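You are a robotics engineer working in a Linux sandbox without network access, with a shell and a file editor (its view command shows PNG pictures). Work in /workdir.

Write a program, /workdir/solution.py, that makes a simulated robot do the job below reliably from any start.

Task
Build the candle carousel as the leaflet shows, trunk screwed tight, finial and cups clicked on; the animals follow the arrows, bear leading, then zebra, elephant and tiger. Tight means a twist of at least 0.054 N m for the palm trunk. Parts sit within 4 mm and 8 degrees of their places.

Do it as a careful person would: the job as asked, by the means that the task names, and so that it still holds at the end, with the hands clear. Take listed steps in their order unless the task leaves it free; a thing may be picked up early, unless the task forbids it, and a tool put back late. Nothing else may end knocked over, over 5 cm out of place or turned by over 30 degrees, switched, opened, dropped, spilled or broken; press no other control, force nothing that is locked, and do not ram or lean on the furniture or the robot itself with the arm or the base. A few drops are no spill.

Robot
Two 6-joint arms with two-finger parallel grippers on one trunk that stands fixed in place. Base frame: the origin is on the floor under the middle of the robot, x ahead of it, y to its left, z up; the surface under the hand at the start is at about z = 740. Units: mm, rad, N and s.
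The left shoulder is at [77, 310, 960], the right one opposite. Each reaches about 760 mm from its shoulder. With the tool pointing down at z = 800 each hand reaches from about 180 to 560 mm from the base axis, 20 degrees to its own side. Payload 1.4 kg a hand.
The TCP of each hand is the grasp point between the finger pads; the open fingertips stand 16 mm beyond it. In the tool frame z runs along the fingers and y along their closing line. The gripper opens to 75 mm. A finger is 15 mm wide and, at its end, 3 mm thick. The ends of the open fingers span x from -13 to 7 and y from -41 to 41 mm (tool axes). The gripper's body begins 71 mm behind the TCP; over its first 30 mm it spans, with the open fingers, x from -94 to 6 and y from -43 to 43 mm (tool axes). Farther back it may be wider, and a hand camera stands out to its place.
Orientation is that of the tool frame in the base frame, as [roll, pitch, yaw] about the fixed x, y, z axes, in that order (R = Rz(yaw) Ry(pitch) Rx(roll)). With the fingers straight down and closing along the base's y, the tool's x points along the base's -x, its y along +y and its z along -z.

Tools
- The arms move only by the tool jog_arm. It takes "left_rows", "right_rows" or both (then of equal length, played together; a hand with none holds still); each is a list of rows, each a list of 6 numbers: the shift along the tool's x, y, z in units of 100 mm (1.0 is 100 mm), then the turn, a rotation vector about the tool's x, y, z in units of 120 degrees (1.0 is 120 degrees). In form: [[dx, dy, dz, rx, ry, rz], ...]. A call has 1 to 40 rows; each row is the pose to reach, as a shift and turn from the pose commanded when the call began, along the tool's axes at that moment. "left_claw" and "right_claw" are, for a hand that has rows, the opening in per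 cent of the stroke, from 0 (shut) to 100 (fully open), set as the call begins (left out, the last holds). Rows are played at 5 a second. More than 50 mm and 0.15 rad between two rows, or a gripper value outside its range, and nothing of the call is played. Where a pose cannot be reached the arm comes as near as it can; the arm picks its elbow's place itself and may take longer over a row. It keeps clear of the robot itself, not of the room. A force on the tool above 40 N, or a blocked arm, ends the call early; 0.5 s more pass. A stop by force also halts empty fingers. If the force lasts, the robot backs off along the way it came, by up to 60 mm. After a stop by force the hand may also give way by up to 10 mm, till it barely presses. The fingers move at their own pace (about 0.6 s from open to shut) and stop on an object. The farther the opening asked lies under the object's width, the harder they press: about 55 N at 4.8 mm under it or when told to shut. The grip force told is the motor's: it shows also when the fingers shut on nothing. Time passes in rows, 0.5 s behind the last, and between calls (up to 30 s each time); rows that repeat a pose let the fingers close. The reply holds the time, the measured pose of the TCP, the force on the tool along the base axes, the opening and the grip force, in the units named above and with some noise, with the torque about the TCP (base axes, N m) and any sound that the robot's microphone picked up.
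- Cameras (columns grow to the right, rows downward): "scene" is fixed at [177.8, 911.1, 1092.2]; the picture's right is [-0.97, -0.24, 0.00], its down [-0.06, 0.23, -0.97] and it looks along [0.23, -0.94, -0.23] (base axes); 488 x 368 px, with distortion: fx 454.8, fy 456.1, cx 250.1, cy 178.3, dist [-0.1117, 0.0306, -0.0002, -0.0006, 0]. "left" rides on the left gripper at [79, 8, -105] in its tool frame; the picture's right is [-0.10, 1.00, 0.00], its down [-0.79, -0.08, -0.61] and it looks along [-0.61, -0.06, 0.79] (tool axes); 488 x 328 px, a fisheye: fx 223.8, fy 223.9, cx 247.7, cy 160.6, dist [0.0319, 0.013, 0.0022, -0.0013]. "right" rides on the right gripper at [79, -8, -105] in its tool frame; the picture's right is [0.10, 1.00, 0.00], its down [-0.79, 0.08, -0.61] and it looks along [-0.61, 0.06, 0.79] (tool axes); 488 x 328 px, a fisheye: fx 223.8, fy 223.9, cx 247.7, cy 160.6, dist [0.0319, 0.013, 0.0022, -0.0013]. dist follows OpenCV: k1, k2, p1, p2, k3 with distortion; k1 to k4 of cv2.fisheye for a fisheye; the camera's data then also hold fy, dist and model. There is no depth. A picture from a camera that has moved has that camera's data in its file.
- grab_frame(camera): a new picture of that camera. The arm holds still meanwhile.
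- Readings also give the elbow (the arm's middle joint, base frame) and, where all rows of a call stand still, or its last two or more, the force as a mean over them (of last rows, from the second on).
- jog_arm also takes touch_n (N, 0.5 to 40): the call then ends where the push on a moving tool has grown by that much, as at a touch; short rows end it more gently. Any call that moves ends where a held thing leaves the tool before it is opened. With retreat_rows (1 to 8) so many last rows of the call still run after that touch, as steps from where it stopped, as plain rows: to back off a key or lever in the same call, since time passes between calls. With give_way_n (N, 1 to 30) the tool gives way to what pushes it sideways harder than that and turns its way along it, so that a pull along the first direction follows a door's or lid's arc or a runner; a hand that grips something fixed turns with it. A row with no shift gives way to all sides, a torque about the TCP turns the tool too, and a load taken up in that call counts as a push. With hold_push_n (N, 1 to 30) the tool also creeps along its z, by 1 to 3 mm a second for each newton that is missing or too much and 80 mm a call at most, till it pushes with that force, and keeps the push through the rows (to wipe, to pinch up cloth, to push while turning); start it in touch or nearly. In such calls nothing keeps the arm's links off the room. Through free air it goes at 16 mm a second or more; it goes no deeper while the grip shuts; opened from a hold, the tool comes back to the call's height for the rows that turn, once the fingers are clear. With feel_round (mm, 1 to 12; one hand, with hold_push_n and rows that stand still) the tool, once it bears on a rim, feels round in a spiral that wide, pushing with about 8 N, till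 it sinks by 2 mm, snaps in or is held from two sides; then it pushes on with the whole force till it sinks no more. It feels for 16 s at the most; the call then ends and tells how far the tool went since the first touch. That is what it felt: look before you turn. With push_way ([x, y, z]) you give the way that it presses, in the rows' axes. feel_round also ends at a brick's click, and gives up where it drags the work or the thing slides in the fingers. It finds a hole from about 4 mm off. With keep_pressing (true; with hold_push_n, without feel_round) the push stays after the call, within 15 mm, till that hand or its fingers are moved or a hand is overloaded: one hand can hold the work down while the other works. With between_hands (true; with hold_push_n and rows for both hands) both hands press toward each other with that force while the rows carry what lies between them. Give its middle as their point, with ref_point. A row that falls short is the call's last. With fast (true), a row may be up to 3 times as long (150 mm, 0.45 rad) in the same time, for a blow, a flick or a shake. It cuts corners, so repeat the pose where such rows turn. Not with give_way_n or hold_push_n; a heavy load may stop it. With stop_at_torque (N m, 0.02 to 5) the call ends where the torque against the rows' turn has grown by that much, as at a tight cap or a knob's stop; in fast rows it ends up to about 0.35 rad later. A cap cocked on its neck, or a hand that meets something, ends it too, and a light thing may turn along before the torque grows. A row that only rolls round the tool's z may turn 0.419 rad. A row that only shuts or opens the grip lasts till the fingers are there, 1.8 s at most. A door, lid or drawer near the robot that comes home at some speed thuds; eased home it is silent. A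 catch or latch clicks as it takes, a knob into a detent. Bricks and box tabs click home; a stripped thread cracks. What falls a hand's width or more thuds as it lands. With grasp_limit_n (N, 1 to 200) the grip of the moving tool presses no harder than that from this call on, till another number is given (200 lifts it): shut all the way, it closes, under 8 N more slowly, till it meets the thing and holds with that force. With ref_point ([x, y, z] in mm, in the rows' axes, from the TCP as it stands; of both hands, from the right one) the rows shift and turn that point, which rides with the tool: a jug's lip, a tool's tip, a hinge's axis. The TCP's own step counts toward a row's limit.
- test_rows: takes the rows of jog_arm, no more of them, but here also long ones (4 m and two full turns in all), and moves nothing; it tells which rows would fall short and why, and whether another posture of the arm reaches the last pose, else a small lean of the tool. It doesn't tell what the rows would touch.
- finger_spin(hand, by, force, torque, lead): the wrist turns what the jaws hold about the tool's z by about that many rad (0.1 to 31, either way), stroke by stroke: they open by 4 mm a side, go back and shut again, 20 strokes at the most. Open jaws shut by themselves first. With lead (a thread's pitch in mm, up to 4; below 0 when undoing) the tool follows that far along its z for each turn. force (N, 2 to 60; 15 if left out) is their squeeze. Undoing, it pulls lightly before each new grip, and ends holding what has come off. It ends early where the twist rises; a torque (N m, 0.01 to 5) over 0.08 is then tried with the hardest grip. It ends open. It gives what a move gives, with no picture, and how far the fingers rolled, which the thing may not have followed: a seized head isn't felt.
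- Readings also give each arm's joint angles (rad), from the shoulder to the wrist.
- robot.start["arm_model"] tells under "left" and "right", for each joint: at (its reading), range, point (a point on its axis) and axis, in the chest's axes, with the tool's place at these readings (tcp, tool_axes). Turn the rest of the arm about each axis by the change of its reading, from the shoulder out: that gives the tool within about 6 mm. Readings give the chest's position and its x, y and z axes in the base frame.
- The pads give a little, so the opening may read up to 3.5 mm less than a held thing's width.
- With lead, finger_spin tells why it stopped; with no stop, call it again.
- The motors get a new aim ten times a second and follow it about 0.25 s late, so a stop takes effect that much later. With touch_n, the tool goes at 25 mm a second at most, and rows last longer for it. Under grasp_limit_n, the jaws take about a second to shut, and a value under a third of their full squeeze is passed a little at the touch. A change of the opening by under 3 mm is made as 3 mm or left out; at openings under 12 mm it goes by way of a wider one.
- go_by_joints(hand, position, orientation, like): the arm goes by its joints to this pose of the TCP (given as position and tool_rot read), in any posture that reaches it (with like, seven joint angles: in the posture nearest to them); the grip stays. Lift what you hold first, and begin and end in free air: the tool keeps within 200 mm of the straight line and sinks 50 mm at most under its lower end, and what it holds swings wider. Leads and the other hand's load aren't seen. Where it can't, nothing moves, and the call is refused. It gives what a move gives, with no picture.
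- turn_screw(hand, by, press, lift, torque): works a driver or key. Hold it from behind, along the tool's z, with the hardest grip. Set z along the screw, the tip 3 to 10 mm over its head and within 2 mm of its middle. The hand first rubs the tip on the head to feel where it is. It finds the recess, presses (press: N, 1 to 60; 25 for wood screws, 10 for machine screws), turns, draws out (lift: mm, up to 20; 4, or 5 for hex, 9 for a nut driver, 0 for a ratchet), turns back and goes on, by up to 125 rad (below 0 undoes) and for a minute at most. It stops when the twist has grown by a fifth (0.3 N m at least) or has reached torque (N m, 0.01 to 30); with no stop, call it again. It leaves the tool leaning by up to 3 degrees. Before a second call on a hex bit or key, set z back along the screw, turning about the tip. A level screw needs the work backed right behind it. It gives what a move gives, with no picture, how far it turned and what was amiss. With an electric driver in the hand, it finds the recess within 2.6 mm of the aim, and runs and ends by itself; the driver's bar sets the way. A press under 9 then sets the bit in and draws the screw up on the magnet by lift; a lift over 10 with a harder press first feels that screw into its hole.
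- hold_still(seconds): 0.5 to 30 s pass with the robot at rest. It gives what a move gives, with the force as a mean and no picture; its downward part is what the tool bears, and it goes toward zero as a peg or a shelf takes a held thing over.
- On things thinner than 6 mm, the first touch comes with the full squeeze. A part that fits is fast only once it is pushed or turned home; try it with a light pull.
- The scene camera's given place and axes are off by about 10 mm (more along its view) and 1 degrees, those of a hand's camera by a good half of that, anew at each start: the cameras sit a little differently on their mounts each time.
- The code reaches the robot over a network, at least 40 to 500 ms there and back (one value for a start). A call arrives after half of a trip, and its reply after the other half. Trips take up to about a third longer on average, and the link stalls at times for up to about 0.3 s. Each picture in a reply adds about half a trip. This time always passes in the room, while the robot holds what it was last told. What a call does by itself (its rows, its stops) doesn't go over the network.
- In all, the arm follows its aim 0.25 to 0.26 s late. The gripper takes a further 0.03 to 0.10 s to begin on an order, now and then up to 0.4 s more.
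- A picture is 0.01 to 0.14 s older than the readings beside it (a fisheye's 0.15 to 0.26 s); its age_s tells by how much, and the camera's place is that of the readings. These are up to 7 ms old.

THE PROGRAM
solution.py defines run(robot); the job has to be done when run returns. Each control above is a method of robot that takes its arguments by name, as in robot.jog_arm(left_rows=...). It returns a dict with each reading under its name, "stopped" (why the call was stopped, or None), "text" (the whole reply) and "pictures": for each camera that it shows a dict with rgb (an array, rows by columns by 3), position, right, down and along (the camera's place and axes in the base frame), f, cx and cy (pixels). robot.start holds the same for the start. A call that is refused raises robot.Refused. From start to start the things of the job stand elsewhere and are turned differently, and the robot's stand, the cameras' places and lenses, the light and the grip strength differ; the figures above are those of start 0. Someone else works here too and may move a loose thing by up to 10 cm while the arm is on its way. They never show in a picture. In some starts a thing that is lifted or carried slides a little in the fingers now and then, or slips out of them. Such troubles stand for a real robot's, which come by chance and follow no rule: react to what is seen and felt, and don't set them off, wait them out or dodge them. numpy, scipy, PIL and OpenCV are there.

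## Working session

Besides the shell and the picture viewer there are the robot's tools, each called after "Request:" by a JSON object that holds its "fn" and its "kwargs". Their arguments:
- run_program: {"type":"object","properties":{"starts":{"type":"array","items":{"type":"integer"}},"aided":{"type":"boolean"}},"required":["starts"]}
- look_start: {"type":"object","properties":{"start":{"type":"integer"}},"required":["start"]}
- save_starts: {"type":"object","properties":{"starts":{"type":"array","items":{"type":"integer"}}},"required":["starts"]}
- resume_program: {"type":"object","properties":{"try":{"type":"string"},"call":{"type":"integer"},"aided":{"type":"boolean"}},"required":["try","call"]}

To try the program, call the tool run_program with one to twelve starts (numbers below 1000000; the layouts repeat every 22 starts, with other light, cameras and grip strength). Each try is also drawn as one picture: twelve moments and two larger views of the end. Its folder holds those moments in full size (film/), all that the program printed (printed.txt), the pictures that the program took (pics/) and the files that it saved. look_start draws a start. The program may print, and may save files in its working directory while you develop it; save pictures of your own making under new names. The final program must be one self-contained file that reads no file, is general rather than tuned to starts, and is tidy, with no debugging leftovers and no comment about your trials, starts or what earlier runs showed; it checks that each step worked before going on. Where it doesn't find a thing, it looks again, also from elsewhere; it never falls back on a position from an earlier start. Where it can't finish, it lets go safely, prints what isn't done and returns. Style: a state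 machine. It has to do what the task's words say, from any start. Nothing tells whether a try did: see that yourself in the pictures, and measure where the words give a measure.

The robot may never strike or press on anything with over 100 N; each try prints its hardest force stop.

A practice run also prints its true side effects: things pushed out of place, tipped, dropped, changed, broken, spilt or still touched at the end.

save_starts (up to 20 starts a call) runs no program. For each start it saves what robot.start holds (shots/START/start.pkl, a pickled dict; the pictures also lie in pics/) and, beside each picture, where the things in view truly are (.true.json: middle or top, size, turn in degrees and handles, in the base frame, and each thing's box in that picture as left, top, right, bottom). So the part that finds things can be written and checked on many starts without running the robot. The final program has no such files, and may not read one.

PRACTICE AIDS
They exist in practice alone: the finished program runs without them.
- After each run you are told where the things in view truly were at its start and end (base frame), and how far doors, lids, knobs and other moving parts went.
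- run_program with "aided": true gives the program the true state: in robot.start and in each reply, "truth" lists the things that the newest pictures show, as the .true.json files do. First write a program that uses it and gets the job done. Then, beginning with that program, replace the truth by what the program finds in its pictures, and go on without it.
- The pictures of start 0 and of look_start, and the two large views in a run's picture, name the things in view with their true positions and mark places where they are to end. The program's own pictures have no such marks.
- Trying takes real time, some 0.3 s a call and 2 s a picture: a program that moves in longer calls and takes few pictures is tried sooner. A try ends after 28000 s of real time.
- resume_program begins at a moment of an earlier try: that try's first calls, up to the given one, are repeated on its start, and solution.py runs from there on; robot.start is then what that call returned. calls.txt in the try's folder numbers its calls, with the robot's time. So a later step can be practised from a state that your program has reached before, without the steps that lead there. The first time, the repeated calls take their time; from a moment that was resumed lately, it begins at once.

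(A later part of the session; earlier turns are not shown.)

```bash
cd /workdir && cat src/g_room.py src/h_plan.py
```

```text
# ---------------------------------------------------------- room for the arms

AMPLE = 20.0   # gaps wider than this all count the same, mm
WIDE_OPEN = 75.0


def row_of_balls(start, end, count, radius):
    return np.c_[np.linspace(start, end, count), np.full(count, radius)]


def finger_balls():
    """Small balls over the finger on the tool's +y side, when it is shut."""
    balls = []
    for z in (14.5, 10, 5, -1, -8, -16, -25, -35, -45, -54):
        back, thick = (np.interp(-z, -FINGER[:, 0], FINGER[:, k]) for k in (1, 2))
        count = int(np.ceil((FINGER_FRONT - back) / (8 - min(z, 0) / 4))) + 1
        balls.append(row_of_balls([back + 1.5, thick - 1.5, z], [FINGER_FRONT - 1.5, thick - 1.5, z], count, 1.5))
        if z < -5:
            balls.append(row_of_balls([back + 1.5, 1.5, z], [FINGER_FRONT - 1.5, 1.5, z], 2, 1.5))
    return np.vstack(balls)


FINGER_BALLS = finger_balls()
PALM_BALLS = np.vstack([row_of_balls([-82, y, -72], [-6, y, -72], 5, 14) for y in (-32, -11, 11, 32)]
                       + [row_of_balls([-44, 0, -100], [-44, 0, -190], 5, 31), [-82, 0, -98, 20],
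                          row_of_balls([-5, 0, -125], [65, 0, -125], 7, 9)])


def hand_balls(side, width):
    """Balls (x, y, z, radius) that fill a hand, in the tool's axes; the camera's come last."""
    finger = FINGER_BALLS + [0, width / 2, 0, 0]
    place, axes = MOUNT[side]
    camera = place - 16 * axes[:, 2]
    return np.vstack([finger, finger * [1, -1, 1, 1], PALM_BALLS, np.r_[place, 15],
                      row_of_balls(camera - 10 * axes[:, 0], camera + 10 * axes[:, 0], 3, 17)])


def link_balls(side, joints):
    """Centres and radii of balls that fill the wrist motor, the forearm and the upper arm."""
    origins, joint_axes, _, _ = chain(side, joints)
    shoulder, elbow, hinge, wrist = np.moveaxis(origins[:, 1:5], 1, 0)
    centres = [wrist + 48 * joint_axes[:, 4], *np.linspace(hinge, elbow, 7), *np.linspace(elbow, shoulder, 6)[1:-1]]
    return np.stack(centres, 1), np.r_[38.0, [46] * 11]


BODY = [Thing("body", [65, 0, 450], shape=Shape(block(200, 880, 400, plain=True)))] + [
    Thing("shoulder", SHOULDER[side] - [0, 0, 110], shape=Shape(rod(66, 160, plain=True))) for side in SIDES]
PARK, PARK_AXES = {"right": np.array([280.0, -320, 1000]), "left": np.array([280.0, 380, 1000])}, tool_axes(0.0, 0.26)
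IDLE_HAND = {side: Thing("hand", PARK[other] + PARK_AXES @ [5, 0, 16], PARK_AXES @ DOWN, Shape(block(200, 125, 260, plain=True)))
             for side, other in zip(SIDES, SIDES[::-1])}


def wind_up(arm, joints, push):
    """How poor postures are for pushing down: the motors' aim must lead far, and yet be a pose that the robot takes."""
    aims = joints + arm.give(joints, push)
    tcp, tool = forward(arm.side, aims)
    balls = hand_balls(arm.side, 20)[-len(PALM_BALLS) - 4:]
    links, link_radii = link_balls(arm.side, aims)
    centres = np.concatenate([tcp[:, None], tcp[:, None] + balls[:, :3] @ tool.mT, links[:, :8]], 1)
    gaps = BODY[0].distance(centres.reshape(-1, 3), 80).reshape(centres.shape[:2]) - np.r_[55, balls[:, 3], link_radii[:8]]
    allowed = (gaps > 8).all(1) & (travel_left(aims - arm.calibration.values[:6]) > 0.05)
    return np.where(allowed, (norm(tcp - forward(arm.side, joints)[0]) / 160) ** 2, np.inf)


class Room:
    """The things on the table, and the room that they leave the arms; an arm is parked while the other works."""

    def __init__(self, arms):
        self.arms, self.things, self.clutter = arms, [], None

    def named(self, name):
        return [thing for thing in self.things if thing.name == name]

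    def carousel(self):
        return [thing for thing in self.things if thing.seat or thing.name == "base"]

    def correct(self, thing, seen):
        """Takes note of where a thing was seen; the carousel moves as a whole."""
        if thing not in self.carousel():
            return thing.take(seen)
        base = self.named("base")[0]
        base.position = base.position + (seen.position - thing.position) * [1, 1, 0]
        if thing is base:
            base.axes = rot_z(seen.yaw())
        elif thing.name == "turntable":
            thing.seat.yaw = seen.yaw() - base.yaw()
        for part in sorted(self.things, key=lambda part: part.position[2]):
            if part.seat:
                part.take(part.seat.thing())

    def leeway(self, points, skip=()):
        """How far some points on the table lie from everything else."""
        flat = np.c_[points.reshape(-1, 3)[:, :2], np.full(points.size // 3, TABLE + 5)]
        distance = np.minimum(flat[:, 0] - self.clutter.front, 90)
        for thing in [self.clutter] + self.things:
            if thing not in skip:
                distance = thing.distance(flat, distance.clip(0))
        return distance.reshape(points.shape[:-1])

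    def free_spots(self, part):
        """Some places on the table, for either hand, where a part can rest with room about it."""
        grid = np.stack(np.meshgrid(np.arange(240, 620, 15.0), np.arange(-450, 220, 15.0), TABLE), -1).reshape(-1, 3)
        leeway = self.leeway(grid, [part]) - np.ptp(part.shape.box[:, :2], axis=0).max() / 2
        cramped = np.where(leeway > 12, 5 * np.maximum(55 - leeway, 0), np.inf)
        wishes = [part.position[:2], (340, -320), (350, -30), (350, 160), (500, -330)]
        return grid[sorted({(norm(grid[:, :2] - wish) + cramped).argmin() for wish in wishes})]

    def gaps(self, arm, joints, width, load=None, skip=()):
        """For rows of true joint angles: each ball's gap to the nearest obstacle, and the gap it needs at least."""
        tcp, tool = arm.calibration.forward(joints)
        balls = hand_balls(arm.side, width)
        count = len(balls)
        if load is not None:
            balls = np.vstack([balls, np.c_[load.point(load.shape.skin), np.zeros(len(load.shape.skin))]])
        links, link_radii = link_balls(arm.side, joints)
        centres = np.concatenate([tcp[:, None] + balls[:, :3] @ tool.mT, links[:, :8]], 1)
        radii = np.r_[balls[:, 3], link_radii[:8]]
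        points, limit = centres.reshape(-1, 3), np.tile(radii + AMPLE, len(joints))
        distance = np.minimum(points[:, 2] - TABLE, limit)
        for thing in BODY + [IDLE_HAND[arm.side], self.clutter] + self.things:
            if thing not in skip:
                distance = thing.distance(points, distance.clip(0))
        gaps = distance.reshape(len(joints), -1) - radii
        own_arm = (norm(centres[:, count - 2, None] - links[:, 2:]) - link_radii[2:]).min(1) - radii[count - 2]
        gaps[:, count - 2] = np.minimum(gaps[:, count - 2], own_arm)
        return gaps, np.r_[np.interp(norm(balls[:, :3]), [15, 60, 130], [1.0, 2.5, 3.5]), [3.0] * 8]

    def clear(self, arm, joints, width, load=None, skip=(), margin=0.0):
        gaps, least = self.gaps(arm, joints, width, load, skip)
        return (gaps > np.maximum(least, margin)).all(1)

    def rate(self, arm, positions, axes, width, skip=(), push=0.0):
        """How awkward poses are for an arm: infinite where they are out of reach, have no room or cannot push so hard."""
        joints, reach = arm.calibration.inverse(positions, axes)
        travel = travel_left(joints - arm.calibration.values[:6])
        cost = np.where((reach > 4) & (travel > 0.08), 0.0, np.inf)
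        if push:
            cost[np.isfinite(cost)] = wind_up(arm, joints[np.isfinite(cost)], push)
        usable = np.flatnonzero(np.isfinite(cost))
        for rows in np.array_split(usable, len(usable) // 400 + 1) if len(usable) else ():
            gaps, least = self.gaps(arm, joints[rows], width, skip=skip)
            tight = (np.maximum(1 - gaps / (4.5 * least), 0) ** 2).sum(1)
            strain = (3 * np.exp(-reach[rows] / 12) + 3 * np.exp(-travel[rows] / 0.15)
                      + 0.3 * joints[rows, 5] ** 2 + 0.8 * joints[rows, 4] ** 2)
            cost[rows] += np.where((gaps > least).all(1), 2 * np.sqrt(tight) + strain, np.inf)
        return cost

    def viewpoints(self, arm, target, count):
        """Poses from which a hand's camera sees a point, from sides as different as can be."""
        yaws = bearing(target - SHOULDER[arm.side]) + np.linspace(-1.2, 1.2, 5)
        yaw, pitch, roll, back = map(np.ravel, np.meshgrid(yaws, [-0.3, 0.1, 0.5, 0.9], [-0.4, 0, 0.4], [110, 160, 220]))
        axes = tool_axes(yaw, pitch, roll)
        places = target - back[:, None] * axes[..., 2]
        sights = unit(places + axes @ MOUNT[arm.side][0] - target)
        costs = self.rate(arm, places, axes, WIDE_OPEN) + back / 50 + 8 * np.maximum(0.7 - sights[:, 2], 0)
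        costs[(places[:, 2] < TABLE + 90) | ~self.clear(arm, arm.solve(places, axes)[0], WIDE_OPEN, margin=16)] = np.inf
        chosen = []
        while len(chosen) < count and np.isfinite(costs.min()):
            chosen.append(costs.argmin())
            costs += 6 * np.exp(-(norm(sights - sights[chosen[-1]]) / 0.4) ** 2)
        return [(places[row], axes[row]) for row in sorted(chosen, key=lambda row: yaw[row])]

    def exits(self, arm, joints, width, load):
        """Straight ways from a posture out into the open: for each of some heights the shortest."""
        tcp, tool = arm.calibration.forward(joints)
        gaps, least = self.gaps(arm, joints[None], width, load)
        allowed = np.minimum(least, gaps[0] - 1)
        inward = unit((SHOULDER[arm.side] - tcp) * [1, 1, 0])
        for level in np.arange(TABLE + 45, TABLE + 340, 30):
            found = None
            for back, pull in ((0, 0), (40, 0), (0, 50), (90, 0), (40, 60), (0, 130), (90, 90), (60, 180)):
                corner = tcp - back * tool[:, 2]
                end = corner + pull * inward + UP * max(level - corner[2], 0)
                places = np.vstack([np.linspace(a, b, int(np.ceil(norm(b - a) / 12)) + 1)[1:]
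                                    for a, b in ((tcp, corner), (corner, end))] + [end])
                path, reached = arm.solve(places, tool[None])
                if reached.all():
                    gaps = self.gaps(arm, path, width, load)[0]
                    if (gaps > allowed).all() and gaps[-1].min() > 13:
                        found = path
                        break
            yield found

    def route(self, arm, goal, width):
        """True joint angles that lead an arm, with what it holds, to a goal past all obstacles, and no higher than need be."""
        start = arm.true_joints
        direct = in_steps(arm.side, [start, goal], 12, 0.08)
        gaps, least = self.gaps(arm, np.vstack([start, direct]), width, arm.held)
        ramp = np.minimum(np.arange(len(gaps)), np.arange(len(gaps))[::-1])[:, None]
        if len(direct) < 12 and (gaps >= np.minimum(gaps[[0, -1]].min(0) - 1 + ramp, 12)).all():
            return in_steps(arm.side, [start, goal], 20, 0.1)
        for out, into in zip(self.exits(arm, start, width, arm.held), self.exits(arm, goal, width, arm.held)):
            if out is None or into is None:
                continue
            tcp, tool = arm.calibration.forward((out[-1] + into[-1]) / 2)
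            for pull in (0, 60, 130):
                middle, reached = arm.solve(tcp + pull * unit((SHOULDER[arm.side] - tcp) * [1, 1, 0]), tool)
                corners = [out[-1], middle, into[-1]]
                if reached and self.clear(arm, in_steps(arm.side, corners, 15, 0.08), width, arm.held, margin=12).all():
                    return np.vstack([out[-1::-2][::-1], in_steps(arm.side, corners, 36, 0.12), into[::-1][::2], goal])
        raise Trouble(f"no way for the {arm.side} hand")

# ------------------------------------------------- planning grips and moves

SPINS = rot_z(np.radians(np.arange(0, 360, 10)))
PICK_SLACK, DROP_SLACK = 14.0, 8.0   # how much wider than a part the fingers stand, mm
LIFTS = (0, 25)                      # the heights over a loose part at which the hand needs room, mm
EXTRA_MOVE = 6.0                     # the cost of setting a part down on the way

# Where a part is gripped: heights over its underside, and its width there.
GRIPS = {"collar": ((9,), 20), "turntable": ((25,), 20), "trunk": ((60, 50, 38), 17.5), "crown": ((16.5,), 16),
         "fan": ((21,), 22), "finial": ((15.5,), 20.5), "cup": ((23, 26), 17.5), "candle": ((43, 31), 13),
         **{name: ((24,), 13) for name in ANIMALS}}

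# The thing that takes a part, how high over its underside, how far the part goes down from its first touch,
# and how much of that it may slide by itself.
FITS = {"collar": ("base", BASE_TOP, 42, 30), "turntable": ("base", 34, 26, 12),
        **{name: ("turntable", POCKET_FLOOR, 7, 0) for name in ANIMALS},
        "trunk": ("turntable", 34, 9, 4), "crown": ("trunk", 70, 60, 45), "fan": ("trunk", 92, 38, 24),
        "finial": ("fan", 29, 9, 1), "cup": ("base", BASE_TOP, 9, 2), "candle": ("cup", 14, 16, 5)}


class Seat:
    """The place of a part on the thing that takes it."""

    def __init__(self, name, host, offset=(0, 0, 0), yaw=0.0):
        self.name, self.host, self.yaw, self.cost = name, host, yaw, 0.0
        _, height, self.depth, self.slide = FITS[name]
        self.position = height * UP + offset
        self.lifts = self.slide, self.depth + 14

    def thing(self, host=None):
        host = host or self.host
        return Thing(self.name, host.point(self.position), rot_z(host.yaw() + self.yaw))


def pocket(name, turntable, angle):
    """An animal's seat; it faces anticlockwise, as the arrows do."""
    return Seat(name, turntable, POCKET_RADIUS * heading(angle), angle + np.pi / 2)


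def free_seats(room, name):
    """The seats that the next part of some name may take."""
    hosts = [thing for thing in room.carousel() if thing.name == FITS[name][0]]
    if name == "turntable":
        return [Seat(name, base, yaw=bearing(base.position - SHOULDER["right"]) + np.pi / 4 - base.yaw()) for base in hosts]
    if name in ANIMALS:
        placed = [thing for thing in room.carousel() if thing.name in ANIMALS]
        angles = [bearing(other.seat.position) + (ANIMALS.index(other.name) - ANIMALS.index(name)) * np.pi / 2 for other in placed]
        return [pocket(name, hosts[0], angle) for angle in angles[:1] or QUARTERS]
    offsets = STUD_RADIUS * heading(QUARTERS + np.pi / 4) if name == "cup" else np.zeros((1, 3))
    seats = [Seat(name, host, offset) for host in hosts for offset in offsets]
    return [seat for seat in seats
            if all(norm(seat.thing().position - other.position) > 20 for other in room.named(name) if other.seat)]


class Holds:
    """Ways to hold a part: its places and axes in the tool's axes, its width, and how poor each way is."""

    def __init__(self, name, positions, axes, widths, costs, spins=SPINS):
        self.name, self.positions, self.axes, self.widths, self.costs = name, positions, axes, widths, costs
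        self.spins = spins[:1] if name in ANIMALS else spins

    @classmethod
    @cache
    def of(cls, name):
        heights, width = GRIPS[name]
        grips = [([0, 0, height], 0.0, width, 0.8 * k) for k, height in enumerate(heights)]
        if name in ANIMALS:
            tail, nose = SHAPES[name].box[:, 0]
            grips += [([0, 0, heights[0]], np.pi, width, 0.0)]
            grips += [([(tail + nose) / 2, 0, heights[0]], spin, nose - tail, 8.0) for spin in (-np.pi / 2, np.pi / 2)]
        rows = [([0, 0, depth] - tool_axes(spin, pitch).T @ point, tool_axes(spin, pitch).T, width,
                 cost + (depth / 8) ** 2 + 0.8 * (pitch - 0.2) ** 2)
                for point, spin, width, cost in grips for pitch in np.radians(np.arange(-175, 181, 5)) for depth in (3, 7, 11)]
        positions, axes, widths, costs = map(np.array, zip(*rows))
        balls = np.array([hand_balls("right", width + 5) for width in widths])
        gaps = SHAPES[name].distance(((balls[..., :3] - positions[:, None]) @ axes - UP).reshape(-1, 3))
        free = (gaps.reshape(len(rows), -1) > balls[..., 3] * 1.2).all(1)
        return cls(name, positions[free], axes[free], widths[free], costs[free])

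    @classmethod
    def single(cls, held, spins=SPINS):
        return cls(held.name, held.position[None], held.axes[None], np.array([held.width]), np.zeros(1), spins)

    def thing(self, row):
        held = Thing(self.name, self.positions[row], self.axes[row])
        held.width = self.widths[row]
        return held

    def options(self, room, arm, thing, slack, lifts, skip=(), push=0.0):
        """For each hold and each turn about the part's axis: the cost, place and axes of the hand."""
        tools = (thing.axes @ self.spins)[None] @ self.axes.mT[:, None]
        places = thing.position - np.matvec(tools, self.positions[:, None])
        costs = np.where((tools[..., 2, 2] < 0.1) & (tools[..., 2, 0] < 0.75) & (np.abs(tools[..., 2, 1]) < 0.45),
                         10 * tools[..., 2, 1] ** 2 + self.costs[:, None] / 2, np.inf)
        for width in np.unique(self.widths):
            for lift in lifts:
                left = np.isfinite(costs) & (self.widths == width)[:, None]
                costs[left] += room.rate(arm, places[left] + lift * UP, tools[left], width + slack, skip,
                                         push * (lift == lifts[0])) / len(lifts)
        return costs, places, tools

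    def rate(self, room, thing, slack, lifts, skip=(), push=0.0):
        """For each arm and hold the cost of having the part at a place, and at heights over it."""
        return np.array([self.options(room, arm, thing, slack, lifts, skip, push)[0].min(1) for arm in room.arms])


def rests_for(room, part):
    """Poses in which a part can be set down on the table: upright, or on the way there."""
    attitudes = [np.eye(3)] + ([] if part.axes[2, 2] > 0.9 else [part.axes] if part.axes[2, 2] > -0.7 else [rot_y(np.pi / 2)])
    return [resting(part.name, spot, rot_z(yaw) @ axes) for spot in room.free_spots(part) for axes in attitudes
            for yaw in (np.arange(7) * 2 * np.pi / 7 if part.name in ANIMALS or axes[2, 2] < 0.9 else [0.0])]


def shunning(holds, shunned):
    """Extra costs for the holds that resemble those that have failed."""
    costs = np.zeros((len(SIDES), len(holds.axes)))
    for side, held in shunned:
        costs[SIDES.index(side)] += 3 * np.exp(-(norm(turn_between(holds.axes, held.axes[None])) / 0.25) ** 2)
    return costs


def plan_transfer(room, part, seats, shunned):
    """The first move of the best way to bring a part to one of some seats, over rests on the table if need be.

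    Gives the arm, the hold and where the part is to go.
    """
    holds = Holds.of(part.name)
    start = holds.rate(room, part, PICK_SLACK, LIFTS) + shunning(holds, shunned)
    stops = list(seats)
    costs = [holds.rate(room, seat.thing(), DROP_SLACK, seat.lifts, [part]) + seat.cost for seat in seats]
    onward = np.min(costs, 0)
    if (start + onward).min() > start.min() + onward.min() + EXTRA_MOVE:
        rests = rests_for(room, part)
        at_rest = np.array([holds.rate(room, rest, PICK_SLACK, LIFTS, [part]) for rest in rests])
        for _ in range(2):
            to_go = (at_rest + onward).min((1, 2)) + EXTRA_MOVE
            onward = np.minimum(onward, (at_rest + to_go[:, None, None]).min(0))
        stops += rests
        costs += list(at_rest + to_go[:, None, None])
    total = start + np.array(costs)
    stop, side, row = np.unravel_index(total.argmin(), total.shape)
    trace("plan", part.name, part.position, total.min(), "start", start[side, row], SIDES[side], yp(holds.axes[row].T), holds.positions[row], "->", stops[stop].thing().position if stop < len(seats) else ("rest", stops[stop].position))
    if not np.isfinite(total.min()):
        raise Trouble(f"no hand can bring the {part.name} to its place")
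    return room.arms[side], holds.thing(row), stops[stop]


def price_pockets(room, seats):
    """Charges each of the bear's seats with the trouble that the animals behind it will then give."""
    for k, name in enumerate(ANIMALS[1:], 1):
        for animal in room.named(name):
            holds = Holds.of(name)
            start = holds.rate(room, animal, PICK_SLACK, LIFTS)
            for seat in seats:
                behind = pocket(name, seat.host, bearing(seat.position) - k * np.pi / 2)
                seat.cost += min((start + holds.rate(room, behind.thing(), DROP_SLACK, behind.lifts)).min(), EXTRA_MOVE + 4)


def plan_grip(room, part, push, shunned):
    """The arm and the hold that suit best for pushing down on a seated part."""
    holds = Holds.of(part.name)
    costs = holds.rate(room, part, DROP_SLACK, (0, 14), push=push) + shunning(holds, shunned)
    side, row = np.unravel_index(costs.argmin(), costs.shape)
    trace("grip plan", part.name, costs.min(), SIDES[side], yp(holds.axes[row].T), holds.positions[row])
    if not np.isfinite(costs.min()):
        raise Trouble(f"no hand can push on the {part.name}")
    return room.arms[side], holds.thing(row)


def plan_strokes(room, trunk, push):
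    """The arm, the hold, the hand's first axes and the angle of the longest clockwise stroke about the trunk."""
    holds = Holds.of("trunk")
    costs, _, tools = map(np.array, zip(*(holds.options(room, arm, trunk, PICK_SLACK, (0,), push=push) for arm in room.arms)))
    costs[:, np.abs(holds.axes[:, 2, 2]) < 0.75] = np.inf
    for steps in (11, 8, 5):
        along = sum(np.roll(costs, k, 2) for k in range(steps + 1))
        best = side, row, _ = np.unravel_index(along.argmin(), along.shape)
        if np.isfinite(along[best]):
            trace("strokes", SIDES[side], yp(tools[best]), holds.positions[row], steps, along[best] / (steps + 1))
            return room.arms[side], holds.thing(row), tools[best], steps * 2 * np.pi / len(SPINS)
    raise Trouble("no hand has room to turn the trunk")


HANDY_RANGE, FAR_RANGE = 460.0, 495.0   # from the right shoulder; beyond the second the far studs are out of reach
TRAIL = 153.0                           # the towed base swivels about a point this far behind the cup


def range_of(position):
    return norm((position - SHOULDER["right"])[..., :2])


def plan_tow(room, base):
    """The clicked cup and the free shift by which the base is best drawn into handy range."""
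    cups = [cup for cup in room.named("cup") if cup.fast]
    ways, lengths = heading(np.radians(np.arange(160, 270, 10))), np.arange(0, 150, 10.0)
    places = base.position + ways[:, None] * lengths[:, None]
    leeway = room.leeway(places[:, :, None] + 98 * heading(np.arange(36) * np.pi / 18), room.carousel()).min(2)
    free = np.logical_and.accumulate(leeway > np.minimum(leeway[:, :1] - 3, 25), 1)
    askew = np.array([np.arccos(ways @ unit((cup.position - base.position) * [1, 1, 0])) for cup in cups])
    costs = np.where(free, np.maximum(range_of(places) - HANDY_RANGE, 0), np.inf) + lengths * (0.2 + askew[..., None] ** 2)
    cup, way, length = np.unravel_index(costs.argmin(), costs.shape)
    return cups[cup], ways[way] * lengths[length]


def towed(base, cup, shift):
    """Where the base gets to when a cup on it is drawn along a straight line."""
    lead = bearing(cup.position - base.position)
    askew = wrap(lead - bearing(shift))
    swing = rot_z(2 * np.arctan(np.tan(askew / 2) * np.exp(-norm(shift) / TRAIL)) - askew)
    return base.moved(cup.position + shift + swing @ (base.position - cup.position), swing @ base.axes)
```

```bash
cd /workdir && cat src/j_stock.py src/k_hand.py
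```

```text
# ------------------------------------------------- keeping track of things

GOOD_MATCH = 0.45
BIG_THINGS = (["base", "rack"], ["turntable"], ["fan", "crown"])
SMALL_THINGS = (["trunk"] + ["candle"] * 4, [*ANIMALS, "collar", "finial"] + ["cup"] * 4)
HOST_DOUBT = {"base": doubt(2, 0.03, 0.6), "turntable": doubt(1.5, 0.08, 0.6), "trunk": doubt(1.5, 0, 0.6, 0.006),
              "fan": doubt(1.5, 0, 0.6), "cup": doubt(1.5, 0, 0.6), "finial": doubt(1.5, 0, 0.8)}
PROUD = {"trunk": 4.0, "finial": 1.0, "cup": 2.0}   # the parts that get fastened, and how high they stand until then


class Lost(Trouble):
    """A thing is not where it was thought to be."""

    def __init__(self, thing):
        super().__init__(f"the {thing.name} is not where it was")
        self.thing = thing


def others(room, thing):
    """All that could hide a thing."""
    return [other for other in room.things if other is not thing] + [arm.load() for arm in room.arms if arm.held]


def sight(room, thing, shots):
    """Where some pictures show a thing that should be near its known place, or None."""
    if thing in room.carousel():
        due = thing.moved(thing.position + UP * (not thing.fast) * PROUD.get(thing.name, 0))
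        guesses = [(due, HOST_DOUBT[thing.name]), (due, 9 * HOST_DOUBT[thing.name])]
    else:
        spin = 0.0 if is_round(thing.name, thing.axes) else 0.05
        guesses = [(thing, doubt(2.5, spin, 0.6, 0.03 * (thing.axes[2, 2] < 0.999))), (thing, doubt(4, 3 * spin, 2, 0.15))]
        if thing.name in ANIMALS:
            guesses += [(thing.moved(thing.point([shift, 0, 0]), thing.axes @ rot_z(np.pi)), guesses[0][1]) for shift in (0, 5)]
    seen = best_fit(guesses, shots, others(room, thing))
    trace("sight", thing.name, seen.position, "moved", seen.position - thing.position, np.degrees(turn_between(thing.axes, seen.axes)), seen.match, overlap(seen, shots))
    return seen if seen.match > GOOD_MATCH and (thing in room.carousel() or overlap(seen, shots) > 0.15) else None


def relocate(room, thing, shots):
    """Takes note of where some pictures show a thing, and gives that pose."""
    seen = sight(room, thing, shots)
    if seen is None:
        raise Lost(thing)
    room.correct(thing, seen)
    return seen


def sight_on_seat(room, part, seat, shots):
    """The pose in which some pictures show a part on or over a seat, or None, and whether it sits well there."""
    due = seat.thing(relocate(room, seat.host, shots))
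    proud = (not part.fast) * PROUD.get(part.name, 0)
    spin = 0.0 if is_round(part.name, due.axes) else 0.1
    guesses = [(due.moved(due.position + proud * UP), doubt(0.7, spin / 2, 1.0, 0.008))]
    guesses += [(due.moved(due.position + height * UP), doubt(2.5, spin, 4, 0.1)) for height in np.arange(3, seat.depth + 4, 9)]
    seen = best_fit(guesses, shots, others(room, part))
    offset, twist = seen.position - due.position, turn_between(due.axes, seen.axes) * [1, 1, part.name in ANIMALS]
    trace("on seat", part.name, offset, np.degrees(twist), seen.match, "evidence", seen.evidence)
    if seen.match < GOOD_MATCH:
        return None, False
    return seen, norm(offset[:2]) < 3 and offset[2] < 2.7 + proud and norm(twist) < 0.11


def follow_turntable(room, shots):
    """Takes note of how far the turntable has turned, going by its animals' paints, and gives that angle."""
    turntable, angles = room.named("turntable")[0], np.radians(np.arange(-180, 180, 2))
    scores = np.zeros(len(angles))
    for animal in room.carousel():
        if animal.name in ANIMALS[1:]:
            body = animal.point([[x, 0, z] for x in (-12, -6, 0, 6, 11) for z in (23, 28)]) - turntable.position
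            scores += votes(shots, turntable.position + body @ rot_z(angles).mT)[PAINTS_OF[animal.name][0]].mean(1)
    angle = angles[ndimage.gaussian_filter1d(scores, 4, mode="wrap").argmax()] if scores.max() > 0.2 else 0.0
    room.correct(turntable, turntable.moved(axes=rot_z(angle) @ turntable.axes))
    trace("turntable turned", np.degrees(angle), scores.max())
    return angle


def take_stock(room, chart, groups, rise=0.5):
    """Adds the missing things that a chart shows, and follows those that it shows to have moved."""
    def is_gone(thing):
        shots = nearest_shots(chart.shots, thing.middle(), 4)
        return chart.covers(thing.middle()) and len(shots) > 1 and sight(room, thing, shots) is None

    for group in groups:
        gone = [thing for thing in room.things if thing.name in group and thing not in room.carousel() and is_gone(thing)]
        known = [thing for thing in room.things if thing not in gone]
        wanted = list((Counter(group) - Counter(thing.name for thing in known)).elements())
        for seen in chart.find(wanted, known, rise) if wanted else ():
            trace("found", seen.name, seen.position, seen.axes[:, 2], seen.match, seen.score)
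            room.things.append(seen)
            if len(room.named(seen.name)) > group.count(seen.name):
                room.things.remove(next(thing for thing in room.named(seen.name) if thing in gone))

# ------------------------------------------------------ picking and placing

PECKS = np.array([[0, 0, 0], [0, 0, 0]] + [radius * heading(2.4 * k) for k, radius in enumerate(np.linspace(1.0, 2.5, 6))])
FRESH_GRIP = np.diag([0.8, 0.4, 0.8, 0.01, 0.03, 0.01]) ** 2   # doubts about a held part, in the tool's axes
STEADY_GRIP = np.diag([0.5, 0.3, 0.5, 0.01, 0.02, 0.01]) ** 2
SLID_GRIP = np.diag([3.0, 0.4, 3.0, 0.02, 0.2, 0.02]) ** 2


class Hand:
    """The moves of one arm with the parts."""

    def __init__(self, arm, room):
        self.arm, self.room = arm, room

    def go(self, position, axes, opening=None):
        """Goes to a pose by a free way, with the fingers no wider on the way than they need be."""
        arm = self.arm
        goal, reached = arm.solve(position, axes)
        if not reached:
            raise Trouble(f"the {arm.side} hand cannot reach {np.round(position)}")
        if opening is not None and opening < arm.width - 3:
            arm.grip(opening)
        path = self.room.route(arm, goal, max(arm.width, opening or 0))
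        arm.follow(path, learn=len(path) < 12)
        if opening is not None and opening > arm.width + 3:
            arm.grip(opening)

    def park(self):
        if norm(self.arm.tcp - PARK[self.arm.side]) > 30:
            self.go(PARK[self.arm.side], PARK_AXES)
            self.arm.anchor()

    def side_views(self, position, axes, opening=None):
        """Yields pictures from both sides of a pose, as far as there is room."""
        arm = self.arm
        across = unit(axes[:, 1] * [1, 1, 0])
        across = across if across @ (arm.tcp - position) > 0 else -across
        inward = unit((SHOULDER[arm.side] - position) * [1, 1, 0])
        steps = [[side, up, pull] for side in (45, 30) for up in (30, 55, 10) for pull in (0, 35)]
        for way in (across, -across):
            places = position + steps @ np.array([way, UP, inward])
            joints, usable = arm.solve(places, axes[None])
            usable &= self.room.clear(arm, joints, opening or arm.width, arm.held, margin=8)
            if usable.any():
                self.go(places[usable.argmax()], axes, opening)
                yield arm.look()

    def views(self, position, axes, opening=None):
        """Pictures from both sides of a pose, and then from the pose itself."""
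        shots = list(self.side_views(position, axes, opening))
        self.go(position, axes, opening)
        return shots + [self.arm.look()]

    def views_of(self, target, count):
        """Pictures of a point from farther off and from several sides."""
        shots = []
        for position, axes in self.room.viewpoints(self.arm, target, count):
            self.go(position, axes, WIDE_OPEN)
            shots.append(self.arm.look())
        return shots

    def pose_for(self, held, thing, slack, lifts, spins=SPINS):
        """The handiest pose in which the hand has a part, held so, at a place."""
        costs, places, tools = (a[0] for a in Holds.single(held, spins).options(self.room, self.arm, thing, slack, lifts))
        if not np.isfinite(costs.min()):
            raise Trouble(f"no room for the {self.arm.side} hand at the {thing.name}")
        return places[costs.argmin()], tools[costs.argmin()]

    def look_in_hand(self, shot, prior):
        """Finds how the held part sits in the fingers."""
        held, to_room = self.arm.held, np.kron(np.eye(2), shot.tool)
        due = held.moved(shot.tcp + shot.tool @ held.position, shot.tool @ held.axes)
        seen = best_fit([(due, to_room @ p @ to_room.T) for p in (prior, SLID_GRIP)], [shot], pivot=shot.tcp + 6 * shot.tool[:, 2])
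        trace("in hand", self.arm.width, (seen.position - due.position) @ shot.tool, np.degrees(turn_between(due.axes, seen.axes)) @ shot.tool, seen.match)
        shot.held = due  # DBG
        if seen.match > GOOD_MATCH:
            held.take(seen.moved((seen.position - shot.tcp) @ shot.tool, shot.tool.T @ seen.axes))

    def close_on(self, held, opening):
        """Shuts the fingers, and makes sure that they have met the part."""
        self.arm.grip(0)
        if not held.width - 6 < self.arm.width < held.width + 3:
            width = self.arm.width
            self.arm.grip(opening)
            raise Trouble(f"the fingers shut to {width:.0f} mm on the {held.name}")

    def grasp(self, part, held, slack, lifts, spins=SPINS):
        """Looks at a part from near by and grips it; notes in held how it then sits, and gives its pose as seen."""
        arm, opening = self.arm, held.width + slack
        position, axes = self.pose_for(held, part, slack, lifts, spins)
        seen = relocate(self.room, part, self.views(position + lifts[-1] * UP, axes, opening))
        position, axes = self.pose_for(held, part, slack, lifts, spins)
        position = position + seen.position - part.position
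        if norm(turn_between(axes, arm.goal[1])) > 0.1 or norm((position - arm.tcp)[:2]) > 6:
            self.go(position + lifts[-1] * UP, axes)
        arm.glide(position + 12 * UP, axes)
        arm.glide(position)
        arm.settle(0.8)
        tcp, tool = arm.tcp, arm.tool
        self.close_on(held, opening)
        trace("gripped", part.name, tcp - position, arm.width, arm.tcp - tcp, yp(tool))
        planned = axes.T @ part.axes
        held.position = held.position + ((seen.position - tcp) @ tool - held.position) * [1, 0, 1]
        held.axes = rot_y(turn_between(planned, tool.T @ part.axes)[1]) @ planned
        return seen

    def pick(self, part, held):
        arm = self.arm
        self.grasp(part, held, PICK_SLACK, LIFTS)
        arm.held = held
        self.room.things.remove(part)
        arm.glide(arm.tcp + LIFTS[-1] * UP, pace=8)
        self.look_in_hand(arm.look(), FRESH_GRIP)

    def release(self):
        """Lets go of the held part, and gives it at its place in the room."""
        arm = self.arm
        arm.relax()
        part, opening, arm.held = arm.load(), arm.held.width + DROP_SLACK, None
        self.room.things.append(part)
        arm.grip(opening)
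        return part

    def set_down(self, rest):
        """Sets the held part on the table, and gives it there."""
        arm = self.arm
        position, axes = self.pose_for(arm.held, rest, DROP_SLACK, LIFTS)
        rest = rest.moved(axes=axes @ arm.held.axes)
        self.go(position + LIFTS[-1] * UP, axes)
        self.look_in_hand(arm.look(), STEADY_GRIP)
        position, axes = self.pose_for(arm.held, rest, DROP_SLACK, LIFTS, SPINS[:1])
        arm.glide(position + 8 * UP, axes)
        arm.glide(position - 0.5 * UP, pace=4)
        part = self.release()
        part.take(rest.moved(np.r_[part.position[:2], rest.position[2]]))
        arm.glide(position + LIFTS[-1] * UP)
        return part

    def insert(self, seat):
        """Brings the held part over its seat, tries it there till it goes in, and lowers it as far as the hand has room."""
        arm, need = self.arm, min(seat.depth - seat.slide, 8)
        spins = rot_z(QUARTERS) if seat.name == "turntable" else SPINS
        for offset in PECKS:
            position, axes = self.pose_for(arm.held, seat.thing(), DROP_SLACK, seat.lifts, spins)
            spin = seat.thing().axes.T @ axes @ arm.held.axes
            shots = self.views(position + seat.lifts[-1] * UP, axes)
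            host = relocate(self.room, seat.host, shots)
            self.look_in_hand(shots[-1], STEADY_GRIP)
            planned, axes = axes, seat.thing(host).axes @ spin @ arm.held.axes.T
            if norm(turn_between(planned, axes)) > 0.12:
                continue
            touch = host.point(seat.position + seat.depth * UP) - axes @ arm.held.position + offset
            arm.glide(touch + 9 * UP, axes)
            arm.glide(touch + 3 * UP, pace=6)
            arm.settle(0.6)
            before = arm.tcp - touch  # DBG
            arm.glide(touch - (need + 2) * UP, pace=4, learn=False)
            trace("peck", seat.name, yp(axes), offset, before, "to", arm.tcp - touch, arm.force, "IN" if touch[2] - arm.tcp[2] > need / 2 + 0.5 else "MISS")
            if touch[2] - arm.tcp[2] > need / 2 + 0.5:
                return self.lower(touch[2] - seat.depth)
            arm.glide(touch + 14 * UP, pace=6, learn=False)
        raise Trouble(f"the {seat.name} does not go in")

    def lower(self, height):
        """Goes straight down toward a height, as far as the hand has room."""
        arm = self.arm
        start = np.r_[arm.tcp[:2], arm.goal[0][2]]
        if start[2] > height + 1:
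            places = np.linspace(start, np.r_[start[:2], height], int((start[2] - height) / 5) + 2)[1:]
            path, free = arm.solve(places, arm.goal[1][None])
            free = np.logical_and.accumulate(free & self.room.clear(arm, path, arm.held.width + DROP_SLACK))
            if free.any():
                arm.follow(path[free], learn=False)
            trace("lowered to", arm.tcp[2] - height, arm.force)

    def swivel(self, centre, angle, push=0.0):
        """Turns the hand about an upright axis."""
        position, axes = self.arm.goal
        swings = rot_z(np.linspace(0, angle, int(abs(angle) / 0.11) + 2))
        self.arm.follow(self.arm.solve(centre + swings @ (position - centre), swings @ axes)[0], push, learn=False)

    def leave(self, part, opening):
        """Opens, rises from a seated part, and gives pictures of it."""
        arm = self.arm
        if arm.width < opening - 3:
            arm.relax()
            arm.grip(opening)
        rise = max(part.seat.lifts[-1] - max(arm.tcp[2] - part.position[2] - GRIPS[part.name][0][0], 0), 12)
        arm.glide(arm.tcp + rise * UP, pace=10)
        return [arm.look(), *self.side_views(*arm.goal)]
```

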